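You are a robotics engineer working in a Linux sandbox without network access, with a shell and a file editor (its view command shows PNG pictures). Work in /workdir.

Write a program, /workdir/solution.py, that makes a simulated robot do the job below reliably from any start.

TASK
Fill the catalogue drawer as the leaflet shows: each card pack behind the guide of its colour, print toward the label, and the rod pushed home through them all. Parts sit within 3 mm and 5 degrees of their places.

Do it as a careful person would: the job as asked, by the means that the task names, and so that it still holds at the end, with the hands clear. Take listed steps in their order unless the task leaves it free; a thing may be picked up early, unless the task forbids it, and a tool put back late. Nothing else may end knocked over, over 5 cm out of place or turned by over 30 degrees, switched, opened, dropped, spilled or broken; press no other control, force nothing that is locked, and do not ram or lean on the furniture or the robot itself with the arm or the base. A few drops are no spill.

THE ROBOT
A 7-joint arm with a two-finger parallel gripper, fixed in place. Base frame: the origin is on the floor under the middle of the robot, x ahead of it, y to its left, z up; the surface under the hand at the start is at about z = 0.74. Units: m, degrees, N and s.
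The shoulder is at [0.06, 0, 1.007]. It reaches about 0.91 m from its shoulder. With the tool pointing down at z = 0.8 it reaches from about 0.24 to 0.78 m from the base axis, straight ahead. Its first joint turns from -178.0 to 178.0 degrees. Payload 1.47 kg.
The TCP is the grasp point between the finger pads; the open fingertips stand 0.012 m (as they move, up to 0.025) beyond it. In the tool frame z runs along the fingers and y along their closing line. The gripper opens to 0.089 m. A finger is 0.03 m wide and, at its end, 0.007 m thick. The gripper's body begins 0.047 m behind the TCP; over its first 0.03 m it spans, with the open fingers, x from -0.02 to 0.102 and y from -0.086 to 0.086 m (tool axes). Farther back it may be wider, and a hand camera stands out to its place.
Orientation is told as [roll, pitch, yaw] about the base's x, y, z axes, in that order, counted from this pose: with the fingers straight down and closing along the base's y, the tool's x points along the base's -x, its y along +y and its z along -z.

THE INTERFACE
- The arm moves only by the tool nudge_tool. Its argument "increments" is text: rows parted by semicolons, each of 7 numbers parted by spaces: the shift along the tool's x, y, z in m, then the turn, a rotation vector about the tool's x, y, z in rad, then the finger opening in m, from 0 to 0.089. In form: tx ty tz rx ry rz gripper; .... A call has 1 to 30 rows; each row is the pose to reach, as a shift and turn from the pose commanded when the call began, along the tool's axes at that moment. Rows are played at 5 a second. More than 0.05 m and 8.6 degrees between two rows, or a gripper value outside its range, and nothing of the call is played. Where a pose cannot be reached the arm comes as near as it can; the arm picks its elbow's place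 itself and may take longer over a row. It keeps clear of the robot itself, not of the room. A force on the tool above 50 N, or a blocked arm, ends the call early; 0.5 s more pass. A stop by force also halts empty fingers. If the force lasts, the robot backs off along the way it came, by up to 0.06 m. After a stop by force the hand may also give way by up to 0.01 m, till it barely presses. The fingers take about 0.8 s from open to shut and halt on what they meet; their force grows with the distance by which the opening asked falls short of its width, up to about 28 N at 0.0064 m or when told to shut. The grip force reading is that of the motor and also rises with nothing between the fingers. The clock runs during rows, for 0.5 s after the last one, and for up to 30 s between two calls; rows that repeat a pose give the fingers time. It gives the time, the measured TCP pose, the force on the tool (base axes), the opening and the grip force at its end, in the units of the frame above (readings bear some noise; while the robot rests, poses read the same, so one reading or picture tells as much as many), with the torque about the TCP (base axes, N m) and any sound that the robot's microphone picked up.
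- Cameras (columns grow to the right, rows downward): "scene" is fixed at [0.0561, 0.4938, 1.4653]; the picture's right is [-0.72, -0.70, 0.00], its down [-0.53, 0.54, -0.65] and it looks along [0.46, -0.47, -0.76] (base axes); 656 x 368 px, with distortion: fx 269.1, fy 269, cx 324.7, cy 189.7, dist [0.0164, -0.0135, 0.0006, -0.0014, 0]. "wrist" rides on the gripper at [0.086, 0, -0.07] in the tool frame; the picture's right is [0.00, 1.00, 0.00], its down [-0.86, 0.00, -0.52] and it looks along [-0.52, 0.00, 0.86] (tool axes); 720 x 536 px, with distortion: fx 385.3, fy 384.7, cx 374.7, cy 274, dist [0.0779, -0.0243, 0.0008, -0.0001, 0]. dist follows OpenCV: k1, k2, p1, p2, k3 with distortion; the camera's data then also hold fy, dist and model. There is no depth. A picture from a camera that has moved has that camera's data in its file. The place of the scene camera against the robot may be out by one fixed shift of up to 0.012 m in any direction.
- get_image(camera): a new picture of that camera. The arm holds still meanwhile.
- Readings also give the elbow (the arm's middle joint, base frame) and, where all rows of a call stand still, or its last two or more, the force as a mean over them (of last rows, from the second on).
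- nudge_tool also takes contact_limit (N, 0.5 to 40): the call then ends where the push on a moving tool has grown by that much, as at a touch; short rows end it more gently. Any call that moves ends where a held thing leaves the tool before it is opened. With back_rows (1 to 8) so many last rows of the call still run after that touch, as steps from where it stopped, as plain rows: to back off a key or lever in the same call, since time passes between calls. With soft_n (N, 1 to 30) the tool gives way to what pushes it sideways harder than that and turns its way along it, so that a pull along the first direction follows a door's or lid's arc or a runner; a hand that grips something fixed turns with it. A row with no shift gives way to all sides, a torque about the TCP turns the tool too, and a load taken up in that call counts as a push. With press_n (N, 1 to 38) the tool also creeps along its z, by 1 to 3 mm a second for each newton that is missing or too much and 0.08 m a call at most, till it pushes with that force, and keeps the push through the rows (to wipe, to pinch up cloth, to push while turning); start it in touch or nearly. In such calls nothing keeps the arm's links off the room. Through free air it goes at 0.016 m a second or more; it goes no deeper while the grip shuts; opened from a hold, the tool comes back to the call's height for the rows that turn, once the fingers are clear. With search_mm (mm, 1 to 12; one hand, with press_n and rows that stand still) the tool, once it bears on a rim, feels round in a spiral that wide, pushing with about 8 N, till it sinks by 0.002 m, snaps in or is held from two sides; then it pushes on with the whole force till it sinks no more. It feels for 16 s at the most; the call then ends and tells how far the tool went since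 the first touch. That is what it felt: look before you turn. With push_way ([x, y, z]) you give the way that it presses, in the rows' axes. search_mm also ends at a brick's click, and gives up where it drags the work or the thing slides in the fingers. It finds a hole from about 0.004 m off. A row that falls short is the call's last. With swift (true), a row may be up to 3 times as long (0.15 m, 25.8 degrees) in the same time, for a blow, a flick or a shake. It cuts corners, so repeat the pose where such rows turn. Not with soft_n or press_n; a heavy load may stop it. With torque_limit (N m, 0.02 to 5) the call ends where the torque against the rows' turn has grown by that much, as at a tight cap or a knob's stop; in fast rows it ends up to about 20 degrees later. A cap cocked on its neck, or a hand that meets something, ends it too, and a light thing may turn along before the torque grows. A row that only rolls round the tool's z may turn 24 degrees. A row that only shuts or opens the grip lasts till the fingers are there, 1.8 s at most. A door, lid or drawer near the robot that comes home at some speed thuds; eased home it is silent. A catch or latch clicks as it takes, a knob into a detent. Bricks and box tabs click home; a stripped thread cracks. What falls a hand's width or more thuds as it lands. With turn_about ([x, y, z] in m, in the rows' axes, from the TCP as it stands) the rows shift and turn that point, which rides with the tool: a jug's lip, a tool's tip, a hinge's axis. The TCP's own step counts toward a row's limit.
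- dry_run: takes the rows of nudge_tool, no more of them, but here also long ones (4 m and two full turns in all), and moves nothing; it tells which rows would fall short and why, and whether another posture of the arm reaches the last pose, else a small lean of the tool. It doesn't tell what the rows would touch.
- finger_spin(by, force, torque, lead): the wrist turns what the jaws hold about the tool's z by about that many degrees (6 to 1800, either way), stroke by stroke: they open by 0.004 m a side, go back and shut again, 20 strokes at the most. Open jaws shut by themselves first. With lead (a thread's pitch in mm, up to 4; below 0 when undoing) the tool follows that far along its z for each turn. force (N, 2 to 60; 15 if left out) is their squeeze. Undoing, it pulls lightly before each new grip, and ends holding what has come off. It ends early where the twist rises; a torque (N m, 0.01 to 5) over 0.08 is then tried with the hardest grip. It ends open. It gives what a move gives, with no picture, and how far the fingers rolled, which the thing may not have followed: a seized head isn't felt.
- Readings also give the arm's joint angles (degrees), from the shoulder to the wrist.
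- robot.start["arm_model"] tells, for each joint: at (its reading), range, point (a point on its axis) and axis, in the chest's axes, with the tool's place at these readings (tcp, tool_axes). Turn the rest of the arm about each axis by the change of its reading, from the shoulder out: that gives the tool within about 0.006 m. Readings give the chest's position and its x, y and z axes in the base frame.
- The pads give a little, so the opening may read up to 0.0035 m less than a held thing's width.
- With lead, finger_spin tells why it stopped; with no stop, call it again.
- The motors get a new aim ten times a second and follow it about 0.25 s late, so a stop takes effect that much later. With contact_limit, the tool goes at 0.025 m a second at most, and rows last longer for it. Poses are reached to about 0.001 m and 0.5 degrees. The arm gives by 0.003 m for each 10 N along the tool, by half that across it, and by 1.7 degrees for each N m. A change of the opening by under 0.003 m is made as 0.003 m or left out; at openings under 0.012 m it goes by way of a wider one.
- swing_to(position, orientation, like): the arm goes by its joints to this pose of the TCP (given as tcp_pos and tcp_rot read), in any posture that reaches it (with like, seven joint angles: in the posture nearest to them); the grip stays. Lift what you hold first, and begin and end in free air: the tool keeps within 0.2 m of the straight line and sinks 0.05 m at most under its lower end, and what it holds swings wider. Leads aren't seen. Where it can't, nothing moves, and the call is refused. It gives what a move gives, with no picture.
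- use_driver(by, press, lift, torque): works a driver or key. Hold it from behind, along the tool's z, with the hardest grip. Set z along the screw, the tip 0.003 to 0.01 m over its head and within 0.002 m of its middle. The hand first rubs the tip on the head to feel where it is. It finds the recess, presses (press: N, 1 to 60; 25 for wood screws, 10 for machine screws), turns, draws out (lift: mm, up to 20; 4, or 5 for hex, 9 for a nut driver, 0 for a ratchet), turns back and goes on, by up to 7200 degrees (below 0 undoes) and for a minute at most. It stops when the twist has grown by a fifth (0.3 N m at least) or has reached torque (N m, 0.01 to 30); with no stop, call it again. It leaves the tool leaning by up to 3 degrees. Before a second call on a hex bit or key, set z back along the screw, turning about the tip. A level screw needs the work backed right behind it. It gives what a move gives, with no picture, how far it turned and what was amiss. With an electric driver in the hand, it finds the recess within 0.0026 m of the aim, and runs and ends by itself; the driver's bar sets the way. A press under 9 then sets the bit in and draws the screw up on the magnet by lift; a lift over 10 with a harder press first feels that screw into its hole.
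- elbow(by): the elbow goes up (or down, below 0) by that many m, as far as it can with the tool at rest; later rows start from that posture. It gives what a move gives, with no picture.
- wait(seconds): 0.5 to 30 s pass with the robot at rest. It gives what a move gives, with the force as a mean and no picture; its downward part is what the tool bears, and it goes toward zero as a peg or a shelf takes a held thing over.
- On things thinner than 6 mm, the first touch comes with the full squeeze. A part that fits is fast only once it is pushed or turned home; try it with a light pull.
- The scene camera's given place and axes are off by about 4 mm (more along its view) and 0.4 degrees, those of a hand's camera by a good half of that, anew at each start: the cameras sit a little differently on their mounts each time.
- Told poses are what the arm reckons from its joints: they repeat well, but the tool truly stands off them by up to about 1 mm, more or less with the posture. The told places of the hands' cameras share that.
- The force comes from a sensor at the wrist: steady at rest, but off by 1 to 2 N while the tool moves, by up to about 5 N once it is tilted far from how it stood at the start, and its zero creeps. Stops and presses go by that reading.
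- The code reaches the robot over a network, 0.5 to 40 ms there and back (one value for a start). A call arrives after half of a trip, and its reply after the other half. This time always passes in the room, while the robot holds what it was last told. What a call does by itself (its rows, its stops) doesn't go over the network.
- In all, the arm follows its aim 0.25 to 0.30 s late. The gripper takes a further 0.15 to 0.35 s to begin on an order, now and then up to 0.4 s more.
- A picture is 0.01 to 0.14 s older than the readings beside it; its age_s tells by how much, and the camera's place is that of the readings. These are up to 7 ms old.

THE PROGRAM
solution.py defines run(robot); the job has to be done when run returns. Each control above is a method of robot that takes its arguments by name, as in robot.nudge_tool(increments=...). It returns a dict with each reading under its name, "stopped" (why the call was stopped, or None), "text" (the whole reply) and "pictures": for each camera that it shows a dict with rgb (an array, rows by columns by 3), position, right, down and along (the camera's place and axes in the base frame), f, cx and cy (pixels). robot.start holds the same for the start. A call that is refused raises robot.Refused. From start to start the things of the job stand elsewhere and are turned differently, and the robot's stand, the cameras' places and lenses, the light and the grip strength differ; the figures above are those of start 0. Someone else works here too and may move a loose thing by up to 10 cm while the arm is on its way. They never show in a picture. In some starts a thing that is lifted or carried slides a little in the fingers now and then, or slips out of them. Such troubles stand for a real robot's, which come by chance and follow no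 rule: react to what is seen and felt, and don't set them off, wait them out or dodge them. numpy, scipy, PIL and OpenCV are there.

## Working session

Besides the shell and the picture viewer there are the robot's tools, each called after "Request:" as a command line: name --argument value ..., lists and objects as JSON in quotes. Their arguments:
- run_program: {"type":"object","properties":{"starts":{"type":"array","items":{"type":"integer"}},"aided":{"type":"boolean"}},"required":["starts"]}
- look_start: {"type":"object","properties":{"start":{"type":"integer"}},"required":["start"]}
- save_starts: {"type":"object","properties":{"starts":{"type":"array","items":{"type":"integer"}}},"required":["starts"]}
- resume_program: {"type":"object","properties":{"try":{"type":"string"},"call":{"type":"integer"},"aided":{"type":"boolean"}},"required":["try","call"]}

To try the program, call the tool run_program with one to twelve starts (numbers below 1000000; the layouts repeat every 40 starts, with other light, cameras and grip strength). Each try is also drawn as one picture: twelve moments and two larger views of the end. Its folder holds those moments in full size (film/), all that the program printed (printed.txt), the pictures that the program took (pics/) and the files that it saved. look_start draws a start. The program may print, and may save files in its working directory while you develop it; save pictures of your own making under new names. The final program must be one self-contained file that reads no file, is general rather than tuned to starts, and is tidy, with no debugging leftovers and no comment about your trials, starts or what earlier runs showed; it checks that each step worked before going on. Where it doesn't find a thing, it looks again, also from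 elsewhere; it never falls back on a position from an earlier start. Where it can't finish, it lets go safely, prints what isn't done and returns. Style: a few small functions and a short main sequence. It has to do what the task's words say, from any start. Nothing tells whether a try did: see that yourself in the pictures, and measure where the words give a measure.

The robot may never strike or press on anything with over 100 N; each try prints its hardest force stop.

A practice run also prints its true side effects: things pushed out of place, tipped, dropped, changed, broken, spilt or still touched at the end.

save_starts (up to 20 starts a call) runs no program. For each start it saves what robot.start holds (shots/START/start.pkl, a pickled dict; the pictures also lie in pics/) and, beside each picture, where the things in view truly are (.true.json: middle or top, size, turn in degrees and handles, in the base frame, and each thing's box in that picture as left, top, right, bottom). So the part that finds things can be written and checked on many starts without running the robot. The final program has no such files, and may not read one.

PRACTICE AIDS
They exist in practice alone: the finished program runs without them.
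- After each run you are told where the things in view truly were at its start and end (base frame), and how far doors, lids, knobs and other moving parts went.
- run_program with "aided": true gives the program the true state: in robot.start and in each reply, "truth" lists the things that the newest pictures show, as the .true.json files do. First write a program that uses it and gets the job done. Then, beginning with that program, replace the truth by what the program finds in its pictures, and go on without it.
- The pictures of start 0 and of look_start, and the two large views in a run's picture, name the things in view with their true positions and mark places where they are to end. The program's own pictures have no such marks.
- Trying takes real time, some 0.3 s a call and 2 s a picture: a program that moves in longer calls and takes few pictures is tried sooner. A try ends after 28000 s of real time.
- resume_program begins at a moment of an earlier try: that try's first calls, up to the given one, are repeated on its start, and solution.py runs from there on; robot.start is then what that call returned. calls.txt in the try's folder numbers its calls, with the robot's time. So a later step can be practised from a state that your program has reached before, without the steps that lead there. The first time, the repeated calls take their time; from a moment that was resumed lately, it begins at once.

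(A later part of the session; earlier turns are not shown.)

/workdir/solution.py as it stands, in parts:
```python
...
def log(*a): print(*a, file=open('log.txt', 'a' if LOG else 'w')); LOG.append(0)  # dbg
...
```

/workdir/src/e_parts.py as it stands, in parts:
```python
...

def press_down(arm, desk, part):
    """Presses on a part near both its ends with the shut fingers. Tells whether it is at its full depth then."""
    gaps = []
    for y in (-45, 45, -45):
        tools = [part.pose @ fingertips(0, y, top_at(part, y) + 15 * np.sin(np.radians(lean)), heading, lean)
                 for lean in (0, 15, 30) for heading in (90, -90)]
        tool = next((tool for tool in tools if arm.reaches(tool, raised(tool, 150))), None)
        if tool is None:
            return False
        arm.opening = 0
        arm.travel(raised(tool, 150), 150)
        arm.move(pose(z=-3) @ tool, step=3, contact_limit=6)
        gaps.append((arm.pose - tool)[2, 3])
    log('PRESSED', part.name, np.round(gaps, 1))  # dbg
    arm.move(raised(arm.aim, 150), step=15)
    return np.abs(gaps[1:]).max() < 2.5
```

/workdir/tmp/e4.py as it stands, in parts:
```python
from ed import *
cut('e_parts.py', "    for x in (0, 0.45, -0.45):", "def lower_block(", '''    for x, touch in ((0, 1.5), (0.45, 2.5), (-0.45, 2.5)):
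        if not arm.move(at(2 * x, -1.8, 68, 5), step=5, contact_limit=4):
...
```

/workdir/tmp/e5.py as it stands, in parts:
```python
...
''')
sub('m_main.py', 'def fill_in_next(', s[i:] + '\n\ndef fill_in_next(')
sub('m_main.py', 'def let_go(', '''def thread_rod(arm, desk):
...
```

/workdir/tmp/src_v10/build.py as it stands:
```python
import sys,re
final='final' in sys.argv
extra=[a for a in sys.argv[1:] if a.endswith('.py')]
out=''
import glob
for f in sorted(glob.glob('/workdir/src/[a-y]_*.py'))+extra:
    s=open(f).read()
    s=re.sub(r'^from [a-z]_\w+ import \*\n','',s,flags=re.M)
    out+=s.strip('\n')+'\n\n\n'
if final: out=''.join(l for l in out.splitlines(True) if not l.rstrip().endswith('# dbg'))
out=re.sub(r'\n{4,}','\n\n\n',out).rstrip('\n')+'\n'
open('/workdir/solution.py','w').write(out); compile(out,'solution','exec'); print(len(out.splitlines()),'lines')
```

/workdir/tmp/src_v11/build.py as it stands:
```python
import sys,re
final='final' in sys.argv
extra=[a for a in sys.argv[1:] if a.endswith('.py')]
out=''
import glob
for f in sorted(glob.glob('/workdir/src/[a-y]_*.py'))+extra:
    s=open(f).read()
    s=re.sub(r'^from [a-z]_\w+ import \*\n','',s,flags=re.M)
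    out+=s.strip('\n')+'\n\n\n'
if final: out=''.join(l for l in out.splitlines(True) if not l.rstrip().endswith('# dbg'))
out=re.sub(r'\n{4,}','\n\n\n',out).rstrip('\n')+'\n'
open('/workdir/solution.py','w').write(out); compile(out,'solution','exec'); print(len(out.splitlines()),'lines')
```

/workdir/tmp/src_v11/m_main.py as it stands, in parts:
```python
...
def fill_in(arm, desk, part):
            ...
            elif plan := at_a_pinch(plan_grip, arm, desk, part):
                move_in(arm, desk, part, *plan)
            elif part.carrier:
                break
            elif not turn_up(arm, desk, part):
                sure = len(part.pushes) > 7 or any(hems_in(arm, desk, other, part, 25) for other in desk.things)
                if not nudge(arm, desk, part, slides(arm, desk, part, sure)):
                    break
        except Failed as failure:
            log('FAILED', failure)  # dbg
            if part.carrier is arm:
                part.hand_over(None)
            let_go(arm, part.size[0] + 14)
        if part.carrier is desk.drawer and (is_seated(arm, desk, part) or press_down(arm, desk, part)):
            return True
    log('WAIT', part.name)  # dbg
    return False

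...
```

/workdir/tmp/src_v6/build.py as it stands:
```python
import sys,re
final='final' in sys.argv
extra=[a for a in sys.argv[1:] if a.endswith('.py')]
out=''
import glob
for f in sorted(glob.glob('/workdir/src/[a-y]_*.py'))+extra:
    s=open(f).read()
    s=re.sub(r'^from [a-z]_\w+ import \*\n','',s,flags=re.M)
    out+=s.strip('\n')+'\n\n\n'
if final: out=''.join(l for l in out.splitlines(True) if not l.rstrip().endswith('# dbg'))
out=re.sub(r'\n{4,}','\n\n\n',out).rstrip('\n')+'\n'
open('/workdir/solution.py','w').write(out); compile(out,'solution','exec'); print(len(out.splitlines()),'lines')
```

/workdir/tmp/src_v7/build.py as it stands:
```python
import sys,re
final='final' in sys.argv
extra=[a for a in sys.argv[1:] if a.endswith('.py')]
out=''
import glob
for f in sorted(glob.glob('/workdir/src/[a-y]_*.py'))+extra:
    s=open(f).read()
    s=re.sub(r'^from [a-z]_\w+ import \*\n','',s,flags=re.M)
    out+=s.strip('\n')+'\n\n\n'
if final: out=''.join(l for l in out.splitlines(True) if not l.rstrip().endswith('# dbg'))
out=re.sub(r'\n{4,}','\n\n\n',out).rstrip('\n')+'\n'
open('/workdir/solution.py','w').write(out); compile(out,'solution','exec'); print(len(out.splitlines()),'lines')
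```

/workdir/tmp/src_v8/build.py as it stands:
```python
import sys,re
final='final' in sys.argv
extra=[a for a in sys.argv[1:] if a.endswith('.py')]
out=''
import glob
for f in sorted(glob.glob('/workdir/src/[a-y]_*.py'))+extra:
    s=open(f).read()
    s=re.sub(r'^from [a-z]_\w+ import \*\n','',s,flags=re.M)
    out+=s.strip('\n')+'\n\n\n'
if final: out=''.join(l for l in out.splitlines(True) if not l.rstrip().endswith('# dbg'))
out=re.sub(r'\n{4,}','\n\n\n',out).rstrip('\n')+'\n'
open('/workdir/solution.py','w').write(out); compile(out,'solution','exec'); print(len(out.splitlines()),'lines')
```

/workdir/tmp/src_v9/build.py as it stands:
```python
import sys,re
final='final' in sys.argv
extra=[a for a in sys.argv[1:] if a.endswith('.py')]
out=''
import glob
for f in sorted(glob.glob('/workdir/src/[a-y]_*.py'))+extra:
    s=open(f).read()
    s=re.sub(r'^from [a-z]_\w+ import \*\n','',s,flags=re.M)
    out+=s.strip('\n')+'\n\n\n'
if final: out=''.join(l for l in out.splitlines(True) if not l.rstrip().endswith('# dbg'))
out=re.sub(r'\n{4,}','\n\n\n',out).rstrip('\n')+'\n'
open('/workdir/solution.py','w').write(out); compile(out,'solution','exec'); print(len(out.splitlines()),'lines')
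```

```bash
cd /workdir/src && cp -r /workdir/src /workdir/tmp/src_v12 && python build.py final && cd .. && awk 'length>120{print "long "FNR}' solution.py; grep -n "#" solution.py | grep -v "# -----" | cut -c1-150; python - <<'E'
import ast,collections,re
s=open('/workdir/solution.py').read(); t=ast.parse(s)
words=collections.Counter(re.findall(r'[A-Za-z_]\w*',s))
for n in ast.walk(t):
    if isinstance(n,(ast.FunctionDef,ast.ClassDef)) and words[n.name]<2: print('unused def',n.name)
    if isinstance(n,ast.FunctionDef):
        st={x.id for x in ast.walk(n) if isinstance(x,ast.Name) and isinstance(x.ctx,ast.Store)}|{h.name for h in ast.walk(n) if isinstance(h,ast.ExceptHandler) and h.name}|{a.arg for a in n.args.args}
        ld={x.id for x in ast.walk(n) if isinstance(x,ast.Name) and isinstance(x.ctx,ast.Load)}
        if st-ld-{'_','self'}: print(n.name,'unused',st-ld-{'_','self'})
for n in t.body:
    if isinstance(n,ast.Assign):
        for x in ast.walk(n.targets[0]):
            if isinstance(x,ast.Name) and words[x.id]<2: print('unused const',x.id)
print(sum(isinstance(n,ast.FunctionDef) for n in ast.walk(t)),'functions; longest',max((n.end_lineno-n.lineno,n.name) for n in ast.walk(t) if isinstance(n,ast.FunctionDef)))
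E
sed -n 78,420p solution.py
```

```text
1702 lines
16:# Lengths are in mm and angles in degrees. A box is (x0, x1, y0, y1, z0, z1) in its thing's frame.
33:# The leaflet's order, from the back of the drawer to its label, with the place of each guide's tab.
35:# The red, green and blue of each part, up to the light's strength and cast.
65:# Where a part can stand for a while, in the drawer's frame. A guide is too wide to stand level between the sides.
613:# The hand's body in the tool's frame, and the lengths of a finger with its thickness there.
753:# How far below its top a part may be held, and how far over its place it may then be let go. The fingers don't fit
754:# between two guides, so a pack has to fall the last bit, and the farther it falls, the more it jumps aside.
879:        part.place = place @ pose((inv(place) @ held)[0, 3])  # the fingers centre it better than the picture does
1203:# The heights of the table, the drawer's floor and the stands.
press_down unused {'desk'}
fill_in unused {'failure'}
thread_rod unused {'failure'}
unused def run
176 functions; longest (35, 'fit')


def yaw_of(matrix):
    return np.degrees(np.arctan2(matrix[1, 0], matrix[0, 0]))


def wrap(angle):
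    return (angle + 180) % 360 - 180


def azimuth(matrix):
    return np.degrees(np.arctan2(matrix[1, 3], matrix[0, 3]))


def turn_of(matrix):
    return Rotation.from_matrix(matrix[:3, :3])


def angles_of(matrix):
    return turn_of(matrix).as_euler('xyz', degrees=True)


def apart(first, second):
    return np.linalg.norm((first - second)[:3, 3])


def lattice(xs, ys, zs):
    return np.stack(np.meshgrid(xs, ys, zs, indexing='ij'), -1).astype(float)


def cloud(xs, ys, zs):
    return lattice(xs, ys, zs).reshape(-1, 3)


def inside(boxes, points):
    boxes, points = np.asarray(boxes, float), points[..., None, :]
    return ((points > boxes[:, ::2]) & (points < boxes[:, 1::2])).all(-1).any(-1)


def lowest(boxes, frame):
    return frame[2, 3] + (np.reshape(boxes, (-1, 3, 2)) * frame[2, :3, None]).min(2).sum(1).min()


def ranges(boxes, eye, rays):
    """After how many of its lengths each ray from the eye enters one of the boxes."""
    boxes, rays = np.asarray(boxes, float), rays[..., None, :] + 1e-9
    low, high = (boxes[:, ::2] + 0.05 - eye) / rays, (boxes[:, 1::2] - 0.05 - eye) / rays
    enter, leave = np.minimum(low, high).max(-1), np.maximum(low, high).min(-1)
    return np.where((enter < leave) & (leave > 0), enter, np.inf).min(-1)


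def outline(boxes, step=3.0):
    """Points along the outer edges of a body made of boxes, and the direction of the edge at each."""
    points, directions = [], []
    for box in np.reshape(boxes, (-1, 3, 2)).astype(float):
        for a, b, c in ((0, 1, 2), (1, 2, 0), (2, 0, 1)):
            count = int((box[a, 1] - box[a, 0]) / step)
            edge = np.zeros((2, 2, count, 3))
            edge[..., a] = np.linspace(*box[a], 2 * count + 1)[1::2]
            edge[..., b], edge[..., c] = box[b][:, None, None], box[c][:, None]
            edge, axes = edge.reshape(-1, 3), np.eye(3)
            filled = sum(inside(boxes, edge + 0.2 * (i * axes[b] + j * axes[c])) for i in (-1, 1) for j in (-1, 1))
            points.append(edge[filled == 1])
            directions.append(np.tile(axes[a], (len(points[-1]), 1)))
    return np.vstack(points), np.vstack(directions)


class Thing:
    """A rigid thing: its boxes, and its pose on the table or on the thing that carries it."""

    def __init__(self, name, boxes, place, carrier=None, faint=()):
        self.name, self.boxes, self.place, self.carrier, self.faint = name, boxes, place, carrier, faint
        self.colour, self.misses, self.fumbles, self.pushes, self.margin = None, 0, 0, [], 1.5

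    @property
    def kind(self):
        return self.name.split()[-1]

    @property
    def solid(self):
        return [*self.boxes, *self.faint]

    @property
    def pose(self):
        return self.place if self.carrier is None else self.carrier.pose @ self.place

    @property
    def size(self):
        return np.ptp(np.reshape(self.boxes[0], (3, 2)), axis=1)

    @property
    def middle(self):
        return apply(self.pose, np.reshape(self.boxes[0], (3, 2)).mean(1))

    def move_to(self, target):
        self.place = target if self.carrier is None else inv(self.carrier.pose) @ target

    def hand_over(self, carrier):
        where, self.carrier = self.pose, carrier
        self.move_to(where)

    def load(self, things):
        return [thing for thing in things if thing.carrier is self]

    def meets(self, boxes, frame, margin):
        """Tells whether boxes at a pose come within a margin of the thing: whether no axis parts them."""
        own, other = (np.reshape(body, (-1, 3, 2)) for body in (self.solid, boxes))
        frame = inv(self.pose) @ frame
        sides = frame[:3, :3].T
        axes = np.concatenate([np.eye(3), sides, *(sides @ CROSS)]).T
        gaps = np.abs((apply(frame, other.mean(2)) - own.mean(2)[:, None]) @ axes)
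        spans = (np.ptp(own, axis=2) @ np.abs(axes))[:, None] + np.ptp(other, axis=2) @ np.abs(sides @ axes)
        return (gaps <= spans / 2 + margin * np.linalg.norm(axes, axis=0) + 1e-6).all(2).any()

    def edges(self, things):
        """The outline of the thing and of what it carries."""
        pieces = [(np.eye(4), *outline(self.boxes))] + [(t.place, *outline(t.boxes)) for t in self.load(things)]
        return (np.vstack([apply(place, points) for place, points, _ in pieces]),
                np.vstack([directions @ place[:3, :3].T for place, _, directions in pieces]))


# ---------------------------------------------------------------- vision

class View:
    """A picture of the wrist camera. The mount is the camera's error on the hand, shared by all views."""

    def __init__(self, picture, mount, opening=89.0):
        self.rgb = cv2.GaussianBlur(np.sqrt(picture['rgb'].astype(np.float32) / 255), (0, 0), 0.8)
        self.told = np.eye(4)
        self.told[:3] = np.column_stack([picture['right'], picture['down'], picture['along'],
                                         1000 * np.array(picture['position'])])
        self.lens, self.mount = picture, mount
        self.free = np.zeros(self.rgb.shape[:2], np.uint8)
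        self.free[4:-4, 4:-4] = 1
        for side in (-1, 1):
            inner, outer = side * (opening / 2 - 3), side * (opening / 2 + 14)
            corners = [(x, y, z) for x in (-18, 18) for y, z in
                       ((inner, 28 - 0.0018 * opening ** 2), (outer, 28 - 0.0018 * opening ** 2),
                        (inner, -35), (outer + side * 22, -35))]
            pixels = self.pixels(apply(inv(pose(*CAMERA)), corners))
            cv2.fillConvexPoly(self.free, cv2.convexHull(pixels.astype(np.int32)), 0)

    @property
    def pose(self):
        return self.told @ pose(*self.mount)

    def pixels(self, local):
        k1, k2, p1, p2, _ = self.lens['dist']
        x, y = (np.clip(local[..., i] / np.maximum(local[..., 2], 1), -1.5, 1.5) for i in (0, 1))
        r = x * x + y * y
        radial = 1 + k1 * r + k2 * r * r
        return np.stack([(x * radial + 2 * p1 * x * y + p2 * (r + 2 * x * x)) * self.lens['f'] + self.lens['cx'],
                         (y * radial + 2 * p2 * x * y + p1 * (r + 2 * y * y)) * self.lens['fy'] + self.lens['cy']], -1)

    def project(self, points):
        return self.pixels(apply(inv(self.pose), points))

    def sample(self, pixels, image=None):
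        image = self.rgb if image is None else image
        grid = np.float32(pixels if pixels.ndim == 3 else pixels[None])
        values = cv2.remap(image, grid[..., 0], grid[..., 1], cv2.INTER_LINEAR)
        return values if pixels.ndim == 3 else values[0]

    def sees(self, points, things):
        seen = self.sample(self.project(points), self.free) > 0
        for thing in things:
            back = inv(thing.pose)
            eye = apply(back, self.pose[:3, 3])
            seen[seen] = ranges(thing.solid, eye, apply(back, points[seen]) - eye) > 1
        return seen


def match_edges(view, points, directions, reach):
    """For points on expected edges: the pixel of the nearby edge in the picture, the normal, and its strength."""
    pixels = view.project(points)
    along = view.project(points + directions) - pixels
    along /= np.linalg.norm(along, axis=1, keepdims=True) + 1e-9
    normal = along[:, ::-1] * [1, -1]
    offsets = np.arange(-reach - 1, reach + 1.1, 0.5)
    line = pixels[:, None] + offsets[:, None] * normal[:, None]
    profile = sum(view.sample(line + shift * along[:, None]) for shift in (-2, -1, 0, 1, 2)) / 5
    slope = np.linalg.norm(profile[:, 2:] - profile[:, :-2], axis=2)
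    before, middle, after = slope[:, :-2], slope[:, 1:-1], slope[:, 2:]
    peaks = np.where((middle >= before) & (middle > after), middle, 0)
    best = np.arange(len(points)), np.argmax(np.sqrt(peaks) / (1 + (offsets[2:-2] / reach) ** 2), axis=1)
    between = 0.25 * (before - after)[best] / np.minimum((before - 2 * middle + after)[best], -1e-6)
    found = pixels + (offsets[2:-2][best[1]] + np.clip(between, -0.25, 0.25))[:, None] * normal
    return found, normal, peaks[best]


def fit(thing, views, things, freedom, reaches=(6, 4, 3, 2, 2), calibrate=False):
    """Moves a thing, with what it carries, until its edges lie on those in the views.

    freedom is how far each of its six coordinates may be off. Returns the share of edges that were found."""
    start, mount = thing.pose, views[0].mount
    points, directions = thing.edges(things)
    spread = np.r_[freedom, np.array([3, 3, 3, 0.3, 0.3, 0.3]) * calibrate]
    free, state, mount_before = np.flatnonzero(spread), np.zeros(12), mount.copy()

    def errors(values):
        frame, camera = start @ pose(*values[:6]), pose(*(mount_before + values[6:]))
        return np.concatenate([((view.pixels(apply(inv(view.told @ camera) @ frame, p)) - found) * normal).sum(1)
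                               for view, p, found, normal, _ in matches])

    for reach in reaches:
        matches, lengthwise, frame = [], [], thing.pose
        for view in views:
            seen = view.sees(apply(frame, points), things)
            if seen.any():
                matches.append((view, points[seen], *match_edges(
                    view, apply(frame, points[seen]), directions[seen] @ frame[:3, :3].T, reach)))
                lengthwise.append(np.abs(directions[seen, 0]) > 0.5)
        if sum(len(match[1]) for match in matches) < 20:
            return 0.0
        strength = np.concatenate([match[4] for match in matches])
        for _ in range(3):
            error = errors(state)
            jacobian = np.column_stack([(errors(state + 0.01 * np.eye(12)[i]) - error) / 0.01 for i in free])
            weight = 0.2 * np.minimum(strength / 0.04, 1) ** 2 / (1 + (error / (0.3 * reach)) ** 2) ** 2
            state[free] -= np.linalg.solve(jacobian.T @ (weight[:, None] * jacobian) + np.diag(spread[free] ** -2.0),
                                           jacobian.T @ (weight * error) + state[free] / spread[free] ** 2)
        thing.move_to(start @ pose(*state[:6]))
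        mount[:] = mount_before + state[6:]
    good, lengthwise = (np.abs(errors(state)) < 1.2) & (strength > 0.012), np.concatenate(lengthwise)
    share = min((good[group].sum() + 10 * good.mean()) / (group.sum() + 10) for group in (lengthwise, ~lengthwise))
    return share * min(len(good) / 30, 1)


def best_fit(thing, views, things, freedom=ON_TABLE, shifts=((0,), (0, 5), (0, -5), (5,), (-5,)), **options):
    """The best of several fits, each begun with another shift, as edges that lie close together can be mixed up."""
    mount = views[0].mount
    start, mount_before, fits = thing.place, mount.copy(), []
    for shift in shifts:
        thing.place, mount[:] = start @ pose(*shift), mount_before
        fits.append((fit(thing, views, things, freedom, **options), thing.place, mount.copy()))
        if fits[-1][0] > 0.85:
            break
    quality, thing.place, mount[:] = max(fits, key=lambda result: result[0] + 0.03 * (result is fits[0]))
    return quality


def edge_field(view, pixels):
    """The strength and direction of edges, as complex numbers with twice the angle of the edge's normal."""
    image = view.sample(pixels, cv2.GaussianBlur(view.rgb, (0, 0), 1))
    slope = (cv2.Sobel(image, -1, 1, 0) + 1j * cv2.Sobel(image, -1, 0, 1)) / 8
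    field = (slope ** 2).sum(-1)
    return field / (np.abs(field) + 0.025 ** 2)


def whiteness(view, pixels):
    darkest = view.rgb.min(2)
    return np.clip(5 * (view.sample(pixels, darkest) / np.median(darkest) - 1.1), 0, 1)


def top_view(views, height, feature):
    """A feature of the pictures, laid on the level plane at a height and averaged over the views."""
    total, count = 0, 0.5
    points = np.dstack([GRID, np.full(GRID.shape[:2], TABLE + height)])
    for view in views:
        pixels = view.project(points)
        seen = cv2.erode(view.sample(pixels, view.free), np.ones((3, 3)))
        total, count = total + seen * feature(view, pixels), count + seen
    return total / count


def best_place(layers, allowed, yaws=range(0, 360, 3)):
    """The pose on the table at which the layers, each (map, points, weights, order of the angle), agree best."""
    best, place = -np.inf, None
    spectra = [fft.fft2(np.complex64(layer[0])) for layer in layers]
    for yaw in yaws:
        product = 0
        for spectrum, (_, points, weights, order) in zip(spectra, layers):
            kernel = np.zeros(allowed.shape, np.complex64)
            columns, rows = np.rint(apply(pose(yaw=yaw), points)[:, :2] / CELL).astype(int).T
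            np.add.at(kernel, (rows, columns), weights * np.exp(1j * order * np.radians(yaw)))
            product = product + spectrum * fft.fft2(kernel).conj()
        score = np.where(allowed, fft.ifft2(product).real, -np.inf)
        peak = np.unravel_index(np.argmax(score), score.shape)
        if score[peak] > best:
            best, place = score[peak], pose(*GRID[peak], TABLE, yaw=yaw)
    return place


def search(thing, views, things, *where):
    """Finds a thing, with what it carries, by its level edges."""
    points, directions = thing.edges(things)
    heights = np.where(np.abs(directions[:, 2]) < 0.5, 4 * np.round(points[:, 2] / 4), 0)
    levels = [heights == h for h in np.unique(heights) if h > 7 and np.sum(heights == h) > 40]
    weights = -(directions[:, 0] + 1j * directions[:, 1]) ** 2 / np.sum(levels)
    layers = [(top_view(views, points[on, 2].mean(), edge_field), points[on], weights[on], 2) for on in levels]
    thing.move_to(best_place(layers, *where))
    fit(thing, views, things, ON_TABLE, reaches=(8, 6, 4))
    return best_fit(thing, views, things)


def near(place, radius):
    return np.linalg.norm(GRID - place[:2, 3], axis=2) < radius


def find_leaflet(views, allowed):
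    points = cloud(range(-228, 229, 4), range(-16, 32, 4), 0)
    paper = (np.abs(points[:, 0]) < 210) & (points[:, 1] >= 0)
    weights = np.where(paper, 1 / paper.sum(), -1 / (~paper).sum())
    return best_place([(top_view(views, 10, whiteness), points, weights, 0)], allowed)


def colour_of(part, views, things):
    box = part.boxes[0]
    across, heights = ((-1.2, 1.2), (64, 68, 72)) if box[1] < 2 else ((-3, 0, 3), box[5] + 0.1)
    points = apply(part.pose, cloud(across, range(-56, 57, 8), heights))
    samples = [view.sample(view.project(points))[view.sees(points, things)] for view in views]
    return np.median(np.vstack([np.ones(3), *samples]), axis=0)


def print_contrast(pack, side, views, things):
    """How strongly a title stands out on one face of a pack, in each view that shows it well; below 0 if blank."""
    patch = lattice(12.2 * side, side * np.arange(-54, -10), np.arange(53, 74))[0]
    points, contrasts = apply(pack.pose, patch), []
    for view in views:
        eye = apply(inv(pack.pose), view.pose[:3, 3]) - (0, 0, 60)
        if side * eye[0] > 0.3 * np.linalg.norm(eye) and view.sees(points.reshape(-1, 3), things).all():
            face = view.sample(view.project(points)).mean(2)
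            upward, along = face.mean(0), face[:, 9:-6].mean(1)
            paper = np.minimum(np.maximum.accumulate(upward), np.maximum.accumulate(upward[::-1])[::-1])
            contrasts.append(((paper - upward).max() + np.abs(np.diff(along, 2)).mean()) / face.mean() - 0.018)
    return contrasts


def name_parts(parts, views, things, palette):
    """Gives each part the name and shape that go with its colour. Returns the worst colour error."""
    colours = [colour_of(part, views, things) for part in parts]
    ratios = np.log(colours)[:, None] - np.log(list(palette.values()))
    ratios -= ratios.mean((0, 1))
    errors = np.linalg.norm(ratios - 0.7 * ratios.mean(2, keepdims=True), axis=2)
    rows, columns = linear_sum_assignment(errors)
    for part, colour, column in zip(parts, colours, columns):
        part.name, part.colour = list(palette)[column], colour
        if part.name == 'follower':
            part.boxes = FOLLOWER
    return errors[rows, columns].max()


def turn_round(parts):
```

```bash
cd /workdir/src && python - <<'E'
s=open('m_main.py').read()
s=s.replace("except Failed as failure:\n            log('FAILED', failure)","except Failed:\n            log('FAILED', __import__('sys').exc_info()[1])").replace("press_down(arm, desk, part)","press_down(arm, part)")
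open('m_main.py','w').write(s)
s=open('e_parts.py').read().replace("def press_down(arm, desk, part)","def press_down(arm, part)"); open('e_parts.py','w').write(s)
E
grep -n "press_down\|as failure" *.py; python build.py final; grep -n "truth\|print(\|dbg" ../solution.py; md5sum ../solution.py; cp ../solution.py ../tmp/final_v1.py
```

```text
e_parts.py:222:def press_down(arm, part):
m_main.py:61:        if part.carrier is desk.drawer and (is_seated(arm, desk, part) or press_down(arm, part)):
m_main.py:116:    except (Failed, robot.Refused) as failure:
1702 lines
1699:        print('The drawer is filled and the rod is home.')
1701:        print(f'Stopped, as {failure}. Not in place:', ', '.join(to_do + ['rod']))
dbdeea1e6723c5fe1988847af0a76bfd  ../solution.py
```

Request:
run_program --starts '[1003,1047,1091,1135,1179,1223,1267,1311,1355,1399,1441,1489]'

```text
start 1003: the program ran to its end; ended at 839 s after 508 calls; force stops 0; side effects: none; picture: runs/076_start1003/film.png
truly, at the start (base frame, m): catalogue drawer middle [0.63, -0.039, 0.787], turned -75.0 degrees; guide card middle [0.561, -0.371, 0.793], turned -118.0 degrees; card pack middle [0.678, 0.31, 0.783], turned -108.0 degrees; guide card middle [0.511, -0.467, 0.793], turned -118.0 degrees; card pack middle [0.421, 0.357, 0.783], turned -90.0 degrees; guide card middle [0.612, -0.276, 0.793], turned -118.0 degrees; card pack middle [0.421, 0.189, 0.783], turned -90.0 degrees; guide card middle [0.544, -0.403, 0.793], turned -118.0 degrees; card pack middle [0.66, 0.257, 0.783], turned -108.0 degrees; guide card middle [0.595, -0.308, 0.793], turned -118.0 degrees; card pack middle [0.421, 0.245, 0.783], turned -90.0 degrees; guide card middle [0.528, -0.435, 0.793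], turned -118.0 degrees; card pack middle [0.695, 0.364, 0.783], turned -108.0 degrees; guide card middle [0.578, -0.339, 0.793], turned -118.0 degrees; card pack middle [0.421, 0.301, 0.783], turned -90.0 degrees; follower block middle [0.643, 0.204, 0.785], turned -108.0 degrees
truly, at the end (base frame, m): catalogue drawer middle [0.635, -0.017, 0.787], turned -74.0 degrees; guide card middle [0.664, -0.114, 0.801], turned -74.0 degrees; card pack middle [0.66, -0.099, 0.791], turned -73.0 degrees; guide card middle [0.654, -0.084, 0.801], turned -74.0 degrees; card pack middle [0.649, -0.068, 0.791], turned -74.0 degrees; guide card middle [0.646, -0.053, 0.801], turned -74.0 degrees; card pack middle [0.641, -0.037, 0.791], turned -73.0 degrees; guide card middle [0.637, -0.022, 0.801], turned -74.0 degrees; card pack middle [0.633, -0.006, 0.791], turned -74.0 degrees; guide card middle [0.628, 0.008, 0.801], turned -74.0 degrees; card pack middle [0.622, 0.023, 0.791], turned -73.0 degrees; guide card middle [0.618, 0.039, 0.801], turned -74.0 degrees; card pack middle [0.615, 0.054, 0.791], turned -73.0 degrees; guide card middle [0.609, 0.07, 0.801], turned -74.0 degrees; card pack middle [0.604, 0.084, 0.791], turned -73.0 degrees; follower block middle [0.598, 0.105, 0.793], turned -74.0 degrees
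The drawer is filled and the rod is home.

start 1047: the program ran to its end; ended at 735 s after 452 calls; force stops 0; side effects: none; picture: runs/076_start1047/film.png
truly, at the start (base frame, m): catalogue drawer middle [0.71, 0.016, 0.787], turned -108.0 degrees; guide card middle [0.548, -0.348, 0.793], turned -112.0 degrees; card pack middle [0.668, 0.388, 0.783], turned -99.0 degrees; guide card middle [0.508, -0.449, 0.793], turned -112.0 degrees; card pack middle [0.478, 0.444, 0.783], turned -92.0 degrees; guide card middle [0.588, -0.248, 0.793], turned -112.0 degrees; card pack middle [0.472, 0.276, 0.783], turned -92.0 degrees; guide card middle [0.534, -0.382, 0.793], turned -112.0 degrees; card pack middle [0.659, 0.333, 0.783], turned -99.0 degrees; guide card middle [0.574, -0.281, 0.793], turned -112.0 degrees; card pack middle [0.474, 0.332, 0.783], turned -92.0 degrees; guide card middle [0.521, -0.415, 0.793], turned -112.0 degrees; card pack middle [0.677, 0.444, 0.783], turned -99.0 degrees; guide card middle [0.561, -0.315, 0.793], turned -112.0 degrees; card pack middle [0.476, 0.388, 0.783], turned -92.0 degrees; follower block middle [0.65, 0.278, 0.785], turned -99.0 degrees
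truly, at the end (base frame, m): catalogue drawer middle [0.711, 0.015, 0.787], turned -95.0 degrees; guide card middle [0.703, -0.086, 0.801], turned -95.0 degrees; card pack middle [0.704, -0.071, 0.791], turned -94.0 degrees; guide card middle [0.705, -0.054, 0.801], turned -94.0 degrees; card pack middle [0.705, -0.039, 0.791], turned -95.0 degrees; guide card middle [0.707, -0.022, 0.801], turned -95.0 degrees; card pack middle [0.709, -0.007, 0.791], turned -95.0 degrees; guide card middle [0.711, 0.01, 0.801], turned -95.0 degrees; card pack middle [0.712, 0.025, 0.791], turned -95.0 degrees; guide card middle [0.713, 0.041, 0.801], turned -95.0 degrees; card pack middle [0.713, 0.057, 0.791], turned -95.0 degrees; guide card middle [0.715, 0.073, 0.801], turned -94.0 degrees; card pack middle [0.716, 0.088, 0.791], turned -94.0 degrees; guide card middle [0.718, 0.105, 0.801], turned -95.0 degrees; card pack middle [0.719, 0.12, 0.791], turned -95.0 degrees; follower block middle [0.722, 0.141, 0.793], turned -95.0 degrees
The drawer is filled and the rod is home.

start 1091: the program ran to its end; ended at 853 s after 499 calls; force stops 0; side effects: none; picture: runs/076_start1091/film.png
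truly, at the start (base frame, m): catalogue drawer middle [0.566, -0.162, 0.787], turned -88.0 degrees; guide card middle [0.535, -0.518, 0.793], turned -71.0 degrees; card pack middle [0.623, 0.201, 0.783], turned -78.0 degrees; guide card middle [0.571, -0.62, 0.793], turned -71.0 degrees; card pack middle [0.381, 0.256, 0.783], turned -87.0 degrees; guide card middle [0.5, -0.416, 0.793], turned -71.0 degrees; card pack middle [0.391, 0.088, 0.783], turned -87.0 degrees; guide card middle [0.547, -0.552, 0.793], turned -71.0 degrees; card pack middle [0.635, 0.146, 0.783], turned -78.0 degrees; guide card middle [0.512, -0.45, 0.793], turned -71.0 degrees; card pack middle [0.387, 0.144, 0.783], turned -87.0 degrees; guide card middle [0.559, -0.586, 0.793], turned -71.0 degrees; card pack middle [0.612, 0.256, 0.783], turned -78.0 degrees; guide card middle [0.523, -0.484, 0.793], turned -71.0 degrees; card pack middle [0.384, 0.2, 0.783], turned -87.0 degrees; follower block middle [0.646, 0.091, 0.785], turned -78.0 degrees
truly, at the end (base frame, m): catalogue drawer middle [0.566, -0.161, 0.787], turned -76.0 degrees; guide card middle [0.591, -0.26, 0.801], turned -76.0 degrees; card pack middle [0.587, -0.245, 0.791], turned -76.0 degrees; guide card middle [0.583, -0.23, 0.801], turned -76.0 degrees; card pack middle [0.579, -0.214, 0.791], turned -76.0 degrees; guide card middle [0.576, -0.198, 0.801], turned -76.0 degrees; card pack middle [0.572, -0.183, 0.791], turned -75.0 degrees; guide card middle [0.568, -0.167, 0.801], turned -76.0 degrees; card pack middle [0.565, -0.152, 0.791], turned -76.0 degrees; guide card middle [0.56, -0.135, 0.801], turned -76.0 degrees; card pack middle [0.556, -0.121, 0.791], turned -76.0 degrees; guide card middle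 [0.552, -0.104, 0.801], turned -76.0 degrees; card pack middle [0.549, -0.089, 0.791], turned -76.0 degrees; guide card middle [0.545, -0.074, 0.801], turned -76.0 degrees; card pack middle [0.541, -0.058, 0.791], turned -76.0 degrees; follower block middle [0.537, -0.038, 0.793], turned -76.0 degrees
The drawer is filled and the rod is home.

start 1135: the program ran to its end; ended at 1057 s after 594 calls; force stops 0; side effects: none; picture: runs/076_start1135/film.png
truly, at the start (base frame, m): catalogue drawer middle [0.551, 0.015, 0.787], turned -113.0 degrees; guide card middle [0.414, -0.375, 0.793], turned -63.0 degrees; card pack middle [0.653, 0.382, 0.783], turned -115.0 degrees; guide card middle [0.463, -0.471, 0.793], turned -63.0 degrees; card pack middle [0.326, 0.403, 0.783], turned -89.0 degrees; guide card middle [0.365, -0.279, 0.793], turned -63.0 degrees; card pack middle [0.328, 0.235, 0.783], turned -89.0 degrees; guide card middle [0.43, -0.407, 0.793], turned -63.0 degrees; card pack middle [0.63, 0.331, 0.783], turned -115.0 degrees; guide card middle [0.381, -0.311, 0.793], turned -63.0 degrees; card pack middle [0.327, 0.291, 0.783], turned -89.0 degrees; guide card middle [0.447, -0.439, 0.793], turned -63.0 degrees; card pack middle [0.677, 0.433, 0.783], turned -115.0 degrees; guide card middle [0.398, -0.343, 0.793], turned -63.0 degrees; card pack middle [0.326, 0.347, 0.783], turned -89.0 degrees; follower block middle [0.607, 0.28, 0.785], turned -115.0 degrees
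truly, at the end (base frame, m): catalogue drawer middle [0.551, 0.015, 0.787], turned -89.0 degrees; guide card middle [0.554, -0.087, 0.801], turned -89.0 degrees; card pack middle [0.554, -0.071, 0.791], turned -88.0 degrees; guide card middle [0.553, -0.054, 0.801], turned -89.0 degrees; card pack middle [0.552, -0.039, 0.791], turned -89.0 degrees; guide card middle [0.553, -0.023, 0.801], turned -89.0 degrees; card pack middle [0.552, -0.007, 0.791], turned -89.0 degrees; guide card middle [0.552, 0.009, 0.801], turned -89.0 degrees; card pack middle [0.552, 0.026, 0.791], turned -88.0 degrees; guide card middle [0.551, 0.042, 0.801], turned -89.0 degrees; card pack middle [0.55, 0.057, 0.791], turned -89.0 degrees; guide card middle [0.551, 0.074, 0.801], turned -89.0 degrees; card pack middle [0.55, 0.089, 0.791], turned -88.0 degrees; guide card middle [0.55, 0.105, 0.801], turned -89.0 degrees; card pack middle [0.55, 0.121, 0.791], turned -88.0 degrees; follower block middle [0.549, 0.142, 0.793], turned -89.0 degrees
The drawer is filled and the rod is home.

start 1179: the program ran to its end; ended at 805 s after 479 calls; force stops 0; side effects: none; picture: runs/076_start1179/film.png
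truly, at the start (base frame, m): catalogue drawer middle [0.623, -0.048, 0.787], turned -77.0 degrees; guide card middle [0.541, -0.381, 0.793], turned -124.0 degrees; card pack middle [0.679, 0.307, 0.783], turned -101.0 degrees; guide card middle [0.48, -0.47, 0.793], turned -124.0 degrees; card pack middle [0.432, 0.365, 0.783], turned -93.0 degrees; guide card middle [0.602, -0.291, 0.793], turned -124.0 degrees; card pack middle [0.423, 0.197, 0.783], turned -93.0 degrees; guide card middle [0.521, -0.41, 0.793], turned -124.0 degrees; card pack middle [0.668, 0.252, 0.783], turned -101.0 degrees; guide card middle [0.582, -0.321, 0.793], turned -124.0 degrees; card pack middle [0.426, 0.253, 0.783], turned -93.0 degrees; guide card middle [0.501, -0.44, 0.793], turned -124.0 degrees; card pack middle [0.689, 0.362, 0.783], turned -101.0 degrees; guide card middle [0.561, -0.351, 0.793], turned -124.0 degrees; card pack middle [0.429, 0.309, 0.783], turned -93.0 degrees; follower block middle [0.657, 0.197, 0.785], turned -101.0 degrees
truly, at the end (base frame, m): catalogue drawer middle [0.622, -0.048, 0.787], turned -73.0 degrees; guide card middle [0.653, -0.145, 0.801], turned -73.0 degrees; card pack middle [0.648, -0.13, 0.791], turned -73.0 degrees; guide card middle [0.643, -0.115, 0.801], turned -73.0 degrees; card pack middle [0.638, -0.1, 0.791], turned -73.0 degrees; guide card middle [0.634, -0.084, 0.801], turned -73.0 degrees; card pack middle [0.628, -0.068, 0.791], turned -73.0 degrees; guide card middle [0.625, -0.054, 0.801], turned -73.0 degrees; card pack middle [0.62, -0.038, 0.791], turned -73.0 degrees; guide card middle [0.615, -0.022, 0.801], turned -73.0 degrees; card pack middle [0.609, -0.009, 0.791], turned -73.0 degrees; guide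 card middle [0.605, 0.008, 0.801], turned -73.0 degrees; card pack middle [0.6, 0.023, 0.791], turned -73.0 degrees; guide card middle [0.596, 0.038, 0.801], turned -73.0 degrees; card pack middle [0.591, 0.053, 0.791], turned -73.0 degrees; follower block middle [0.585, 0.071, 0.793], turned -73.0 degrees
The drawer is filled and the rod is home.

start 1223: the program ran to its end; ended at 731 s after 455 calls; force stops 0; side effects: none; picture: runs/076_start1223/film.png
truly, at the start (base frame, m): catalogue drawer middle [0.553, -0.014, 0.787], turned -112.0 degrees; guide card middle [0.421, -0.351, 0.793], turned -87.0 degrees; card pack middle [0.614, 0.327, 0.783], turned -75.0 degrees; guide card middle [0.427, -0.459, 0.793], turned -87.0 degrees; card pack middle [0.342, 0.362, 0.783], turned -94.0 degrees; guide card middle [0.416, -0.243, 0.793], turned -87.0 degrees; card pack middle [0.331, 0.194, 0.783], turned -94.0 degrees; guide card middle [0.423, -0.387, 0.793], turned -87.0 degrees; card pack middle [0.629, 0.273, 0.783], turned -75.0 degrees; guide card middle [0.418, -0.279, 0.793], turned -87.0 degrees; card pack middle [0.335, 0.25, 0.783], turned -94.0 degrees; guide card middle [0.425, -0.423, 0.793], turned -87.0 degrees; card pack middle [0.599, 0.381, 0.783], turned -75.0 degrees; guide card middle [0.42, -0.315, 0.793], turned -87.0 degrees; card pack middle [0.338, 0.306, 0.783], turned -94.0 degrees; follower block middle [0.643, 0.219, 0.785], turned -75.0 degrees
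truly, at the end (base frame, m): catalogue drawer middle [0.553, -0.015, 0.787], turned -92.0 degrees; guide card middle [0.55, -0.117, 0.801], turned -92.0 degrees; card pack middle [0.551, -0.102, 0.791], turned -92.0 degrees; guide card middle [0.551, -0.085, 0.801], turned -92.0 degrees; card pack middle [0.55, -0.07, 0.791], turned -92.0 degrees; guide card middle [0.552, -0.053, 0.801], turned -92.0 degrees; card pack middle [0.553, -0.037, 0.791], turned -92.0 degrees; guide card middle [0.554, -0.021, 0.801], turned -92.0 degrees; card pack middle [0.555, -0.006, 0.791], turned -92.0 degrees; guide card middle [0.554, 0.011, 0.801], turned -92.0 degrees; card pack middle [0.554, 0.026, 0.791], turned -92.0 degrees; guide card middle [0.555, 0.043, 0.801], turned -92.0 degrees; card pack middle [0.557, 0.059, 0.791], turned -93.0 degrees; guide card middle [0.556, 0.075, 0.801], turned -92.0 degrees; card pack middle [0.557, 0.091, 0.791], turned -93.0 degrees; follower block middle [0.558, 0.112, 0.793], turned -92.0 degrees
The drawer is filled and the rod is home.

start 1267: the program ran to its end; ended at 679 s after 436 calls; force stops 0; side effects: none; picture: runs/076_start1267/film.png
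truly, at the start (base frame, m): catalogue drawer middle [0.532, 0.005, 0.787], turned -85.0 degrees; guide card middle [0.415, -0.317, 0.793], turned -85.0 degrees; card pack middle [0.608, 0.347, 0.783], turned -98.0 degrees; guide card middle [0.425, -0.425, 0.793], turned -85.0 degrees; card pack middle [0.389, 0.42, 0.783], turned -92.0 degrees; guide card middle [0.406, -0.209, 0.793], turned -85.0 degrees; card pack middle [0.384, 0.252, 0.783], turned -92.0 degrees; guide card middle [0.418, -0.353, 0.793], turned -85.0 degrees; card pack middle [0.6, 0.291, 0.783], turned -98.0 degrees; guide card middle [0.409, -0.245, 0.793], turned -85.0 degrees; card pack middle [0.385, 0.308, 0.783], turned -92.0 degrees; guide card middle [0.422, -0.389, 0.793], turned -85.0 degrees; card pack middle [0.615, 0.402, 0.783], turned -98.0 degrees; guide card middle [0.412, -0.281, 0.793], turned -85.0 degrees; card pack middle [0.387, 0.364, 0.783], turned -92.0 degrees; follower block middle [0.593, 0.236, 0.785], turned -98.0 degrees
truly, at the end (base frame, m): catalogue drawer middle [0.533, 0.006, 0.787], turned -85.0 degrees; guide card middle [0.542, -0.096, 0.801], turned -85.0 degrees; card pack middle [0.541, -0.079, 0.791], turned -85.0 degrees; guide card middle [0.539, -0.063, 0.801], turned -85.0 degrees; card pack middle [0.537, -0.048, 0.791], turned -85.0 degrees; guide card middle [0.536, -0.032, 0.801], turned -85.0 degrees; card pack middle [0.535, -0.016, 0.791], turned -85.0 degrees; guide card middle [0.534, 0.0, 0.801], turned -85.0 degrees; card pack middle [0.533, 0.016, 0.791], turned -85.0 degrees; guide card middle [0.531, 0.032, 0.801], turned -85.0 degrees; card pack middle [0.528, 0.048, 0.791], turned -84.0 degrees; guide card middle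 [0.528, 0.064, 0.801], turned -85.0 degrees; card pack middle [0.526, 0.079, 0.791], turned -85.0 degrees; guide card middle [0.525, 0.096, 0.801], turned -85.0 degrees; card pack middle [0.523, 0.111, 0.791], turned -86.0 degrees; follower block middle [0.521, 0.132, 0.793], turned -85.0 degrees
The drawer is filled and the rod is home.

start 1311: the program ran to its end; ended at 999 s after 588 calls; force stops 0; side effects: none; picture: runs/076_start1311/film.png
truly, at the start (base frame, m): catalogue drawer middle [0.541, -0.002, 0.787], turned -98.0 degrees; guide card middle [0.385, -0.35, 0.793], turned -75.0 degrees; card pack middle [0.552, 0.337, 0.783], turned -86.0 degrees; guide card middle [0.412, -0.455, 0.793], turned -75.0 degrees; card pack middle [0.358, 0.444, 0.783], turned -91.0 degrees; guide card middle [0.357, -0.246, 0.793], turned -75.0 degrees; card pack middle [0.354, 0.276, 0.783], turned -91.0 degrees; guide card middle [0.394, -0.385, 0.793], turned -75.0 degrees; card pack middle [0.556, 0.281, 0.783], turned -86.0 degrees; guide card middle [0.366, -0.281, 0.793], turned -75.0 degrees; card pack middle [0.355, 0.332, 0.783], turned -91.0 degrees; guide card middle [0.403, -0.42, 0.793], turned -75.0 degrees; card pack middle [0.549, 0.393, 0.783], turned -86.0 degrees; guide card middle [0.376, -0.315, 0.793], turned -75.0 degrees; card pack middle [0.357, 0.388, 0.783], turned -91.0 degrees; follower block middle [0.559, 0.225, 0.785], turned -86.0 degrees
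truly, at the end (base frame, m): catalogue drawer middle [0.542, -0.002, 0.787], turned -92.0 degrees; guide card middle [0.538, -0.104, 0.801], turned -92.0 degrees; card pack middle [0.539, -0.088, 0.791], turned -92.0 degrees; guide card middle [0.539, -0.072, 0.801], turned -92.0 degrees; card pack middle [0.539, -0.057, 0.791], turned -92.0 degrees; guide card middle [0.54, -0.04, 0.801], turned -92.0 degrees; card pack middle [0.541, -0.024, 0.791], turned -92.0 degrees; guide card middle [0.542, -0.008, 0.801], turned -92.0 degrees; card pack middle [0.543, 0.008, 0.791], turned -92.0 degrees; guide card middle [0.543, 0.024, 0.801], turned -92.0 degrees; card pack middle [0.542, 0.041, 0.791], turned -92.0 degrees; guide card middle [0.544, 0.056, 0.801], turned -92.0 degrees; card pack middle [0.545, 0.071, 0.791], turned -92.0 degrees; guide card middle [0.545, 0.088, 0.801], turned -92.0 degrees; card pack middle [0.546, 0.103, 0.791], turned -93.0 degrees; follower block middle [0.546, 0.124, 0.793], turned -92.0 degrees
The drawer is filled and the rod is home.

start 1355: the program ran to its end; ended at 799 s after 492 calls; force stops 0; side effects: none; picture: runs/076_start1355/film.png
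truly, at the start (base frame, m): catalogue drawer middle [0.535, -0.005, 0.787], turned -92.0 degrees; guide card middle [0.518, -0.351, 0.793], turned -122.0 degrees; card pack middle [0.615, 0.337, 0.783], turned -98.0 degrees; guide card middle [0.461, -0.442, 0.793], turned -122.0 degrees; card pack middle [0.381, 0.424, 0.783], turned -90.0 degrees; guide card middle [0.575, -0.259, 0.793], turned -122.0 degrees; card pack middle [0.381, 0.256, 0.783], turned -90.0 degrees; guide card middle [0.499, -0.381, 0.793], turned -122.0 degrees; card pack middle [0.608, 0.281, 0.783], turned -98.0 degrees; guide card middle [0.556, -0.289, 0.793], turned -122.0 degrees; card pack middle [0.381, 0.312, 0.783], turned -90.0 degrees; guide card middle [0.48, -0.412, 0.793], turned -122.0 degrees; card pack middle [0.622, 0.392, 0.783], turned -98.0 degrees; guide card middle [0.537, -0.32, 0.793], turned -122.0 degrees; card pack middle [0.381, 0.368, 0.783], turned -90.0 degrees; follower block middle [0.6, 0.226, 0.785], turned -98.0 degrees
truly, at the end (base frame, m): catalogue drawer middle [0.536, -0.006, 0.787], turned -114.0 degrees; guide card middle [0.496, -0.099, 0.801], turned -114.0 degrees; card pack middle [0.502, -0.086, 0.791], turned -114.0 degrees; guide card middle [0.508, -0.07, 0.801], turned -114.0 degrees; card pack middle [0.513, -0.056, 0.791], turned -113.0 degrees; guide card middle [0.521, -0.041, 0.801], turned -114.0 degrees; card pack middle [0.527, -0.027, 0.791], turned -114.0 degrees; guide card middle [0.535, -0.011, 0.801], turned -114.0 degrees; card pack middle [0.541, 0.002, 0.791], turned -114.0 degrees; guide card middle [0.547, 0.019, 0.801], turned -114.0 degrees; card pack middle [0.552, 0.032, 0.791], turned -113.0 degrees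; guide card middle [0.56, 0.047, 0.801], turned -114.0 degrees; card pack middle [0.565, 0.063, 0.791], turned -113.0 degrees; guide card middle [0.572, 0.077, 0.801], turned -114.0 degrees; card pack middle [0.579, 0.09, 0.791], turned -114.0 degrees; follower block middle [0.588, 0.11, 0.793], turned -114.0 degrees
The drawer is filled and the rod is home.

start 1399: the program ran to its end; ended at 686 s after 442 calls; force stops 0; side effects: none; picture: runs/076_start1399/film.png
truly, at the start (base frame, m): catalogue drawer middle [0.576, -0.043, 0.787], turned -90.0 degrees; guide card middle [0.574, -0.352, 0.793], turned -94.0 degrees; card pack middle [0.642, 0.324, 0.783], turned -82.0 degrees; guide card middle [0.568, -0.46, 0.793], turned -94.0 degrees; card pack middle [0.44, 0.389, 0.783], turned -86.0 degrees; guide card middle [0.581, -0.244, 0.793], turned -94.0 degrees; card pack middle [0.451, 0.221, 0.783], turned -86.0 degrees; guide card middle [0.572, -0.388, 0.793], turned -94.0 degrees; card pack middle [0.65, 0.268, 0.783], turned -82.0 degrees; guide card middle [0.579, -0.28, 0.793], turned -94.0 degrees; card pack middle [0.447, 0.277, 0.783], turned -86.0 degrees; guide card middle [0.57, -0.424, 0.793], turned -94.0 degrees; card pack middle [0.634, 0.379, 0.783], turned -82.0 degrees; guide card middle [0.577, -0.316, 0.793], turned -94.0 degrees; card pack middle [0.443, 0.333, 0.783], turned -86.0 degrees; follower block middle [0.658, 0.213, 0.785], turned -82.0 degrees
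truly, at the end (base frame, m): catalogue drawer middle [0.608, -0.033, 0.787], turned -68.0 degrees; guide card middle [0.646, -0.127, 0.801], turned -68.0 degrees; card pack middle [0.639, -0.111, 0.791], turned -68.0 degrees; guide card middle [0.634, -0.097, 0.801], turned -68.0 degrees; card pack middle [0.627, -0.082, 0.791], turned -69.0 degrees; guide card middle [0.622, -0.067, 0.801], turned -68.0 degrees; card pack middle [0.616, -0.052, 0.791], turned -68.0 degrees; guide card middle [0.611, -0.038, 0.801], turned -68.0 degrees; card pack middle [0.605, -0.022, 0.791], turned -68.0 degrees; guide card middle [0.598, -0.008, 0.801], turned -68.0 degrees; card pack middle [0.591, 0.007, 0.791], turned -68.0 degrees; guide card middle [0.586, 0.022, 0.801], turned -68.0 degrees; card pack middle [0.58, 0.039, 0.791], turned -68.0 degrees; guide card middle [0.574, 0.051, 0.801], turned -68.0 degrees; card pack middle [0.568, 0.067, 0.791], turned -68.0 degrees; follower block middle [0.561, 0.085, 0.793], turned -68.0 degrees
The drawer is filled and the rod is home.

start 1441: the program ran to its end; ended at 646 s after 295 calls; force stops 0; side effects: none; picture: runs/076_start1441/film.png
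truly, at the start (base frame, m): catalogue drawer middle [0.652, -0.034, 0.787], turned -88.0 degrees; guide card middle [0.546, -0.384, 0.793], turned -98.0 degrees; card pack middle [0.67, 0.307, 0.783], turned -92.0 degrees; guide card middle [0.531, -0.491, 0.793], turned -98.0 degrees; card pack middle [0.441, 0.343, 0.783], turned -92.0 degrees; guide card middle [0.561, -0.277, 0.793], turned -98.0 degrees; card pack middle [0.435, 0.176, 0.783], turned -92.0 degrees; guide card middle [0.541, -0.419, 0.793], turned -98.0 degrees; card pack middle [0.667, 0.251, 0.783], turned -92.0 degrees; guide card middle [0.556, -0.312, 0.793], turned -98.0 degrees; card pack middle [0.437, 0.232, 0.783], turned -92.0 degrees; guide card middle [0.536, -0.455, 0.793], turned -98.0 degrees; card pack middle [0.672, 0.363, 0.783], turned -92.0 degrees; guide card middle [0.551, -0.348, 0.793], turned -98.0 degrees; card pack middle [0.439, 0.288, 0.783], turned -92.0 degrees; follower block middle [0.665, 0.195, 0.785], turned -92.0 degrees
truly, at the end (base frame, m): catalogue drawer middle [0.651, -0.034, 0.787], turned -86.0 degrees; guide card middle [0.546, -0.383, 0.793], turned -98.0 degrees; card pack middle [0.67, 0.307, 0.783], turned -92.0 degrees; guide card middle [0.532, -0.49, 0.793], turned -98.0 degrees; card pack middle [0.44, 0.343, 0.783], turned -92.0 degrees; guide card middle [0.561, -0.276, 0.793], turned -98.0 degrees; card pack middle [0.434, 0.175, 0.783], turned -92.0 degrees; guide card middle [0.542, -0.419, 0.793], turned -98.0 degrees; card pack middle [0.667, 0.251, 0.783], turned -92.0 degrees; guide card middle [0.556, -0.312, 0.793], turned -98.0 degrees; card pack middle [0.436, 0.22, 0.785], turned -92.0 degrees; guide card middle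 [0.537, -0.455, 0.793], turned -98.0 degrees; card pack middle [0.672, 0.363, 0.783], turned -92.0 degrees; guide card middle [0.645, 0.057, 0.801], turned -86.0 degrees; card pack middle [0.435, 0.268, 0.778], turned -92.0 degrees; follower block middle [0.641, 0.093, 0.793], turned -86.0 degrees
Stopped, as the white pack has fallen and was not found again. Not in place: white pack, purple guide, purple pack, orange guide, orange pack, blue guide, blue pack, yellow guide, yellow pack, green guide, green pack, red guide, red pack, rod

start 1489: the program ran to its end; ended at 713 s after 449 calls; force stops 0; side effects: none; picture: runs/076_start1489/film.png
truly, at the start (base frame, m): catalogue drawer middle [0.601, 0.037, 0.787], turned -114.0 degrees; guide card middle [0.408, -0.344, 0.793], turned -107.0 degrees; card pack middle [0.584, 0.369, 0.783], turned -77.0 degrees; guide card middle [0.377, -0.448, 0.793], turned -107.0 degrees; card pack middle [0.379, 0.416, 0.783], turned -81.0 degrees; guide card middle [0.439, -0.241, 0.793], turned -107.0 degrees; card pack middle [0.405, 0.251, 0.783], turned -81.0 degrees; guide card middle [0.398, -0.379, 0.793], turned -107.0 degrees; card pack middle [0.597, 0.315, 0.783], turned -77.0 degrees; guide card middle [0.429, -0.275, 0.793], turned -107.0 degrees; card pack middle [0.396, 0.306, 0.783], turned -81.0 degrees; guide card middle [0.388, -0.413, 0.793], turned -107.0 degrees; card pack middle [0.572, 0.424, 0.783], turned -77.0 degrees; guide card middle [0.419, -0.31, 0.793], turned -107.0 degrees; card pack middle [0.388, 0.361, 0.783], turned -81.0 degrees; follower block middle [0.609, 0.26, 0.785], turned -77.0 degrees
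truly, at the end (base frame, m): catalogue drawer middle [0.601, 0.037, 0.787], turned -102.0 degrees; guide card middle [0.58, -0.063, 0.801], turned -102.0 degrees; card pack middle [0.584, -0.047, 0.791], turned -102.0 degrees; guide card middle [0.587, -0.031, 0.801], turned -102.0 degrees; card pack middle [0.589, -0.015, 0.791], turned -103.0 degrees; guide card middle [0.593, 0.0, 0.801], turned -102.0 degrees; card pack middle [0.597, 0.017, 0.791], turned -103.0 degrees; guide card middle [0.599, 0.031, 0.801], turned -102.0 degrees; card pack middle [0.604, 0.048, 0.791], turned -102.0 degrees; guide card middle [0.607, 0.062, 0.801], turned -102.0 degrees; card pack middle [0.609, 0.079, 0.791], turned -102.0 degrees; guide card middle [0.613, 0.093, 0.801], turned -102.0 degrees; card pack middle [0.617, 0.109, 0.791], turned -103.0 degrees; guide card middle [0.62, 0.125, 0.801], turned -102.0 degrees; card pack middle [0.622, 0.14, 0.791], turned -102.0 degrees; follower block middle [0.627, 0.16, 0.793], turned -102.0 degrees
The drawer is filled and the rod is home.
```

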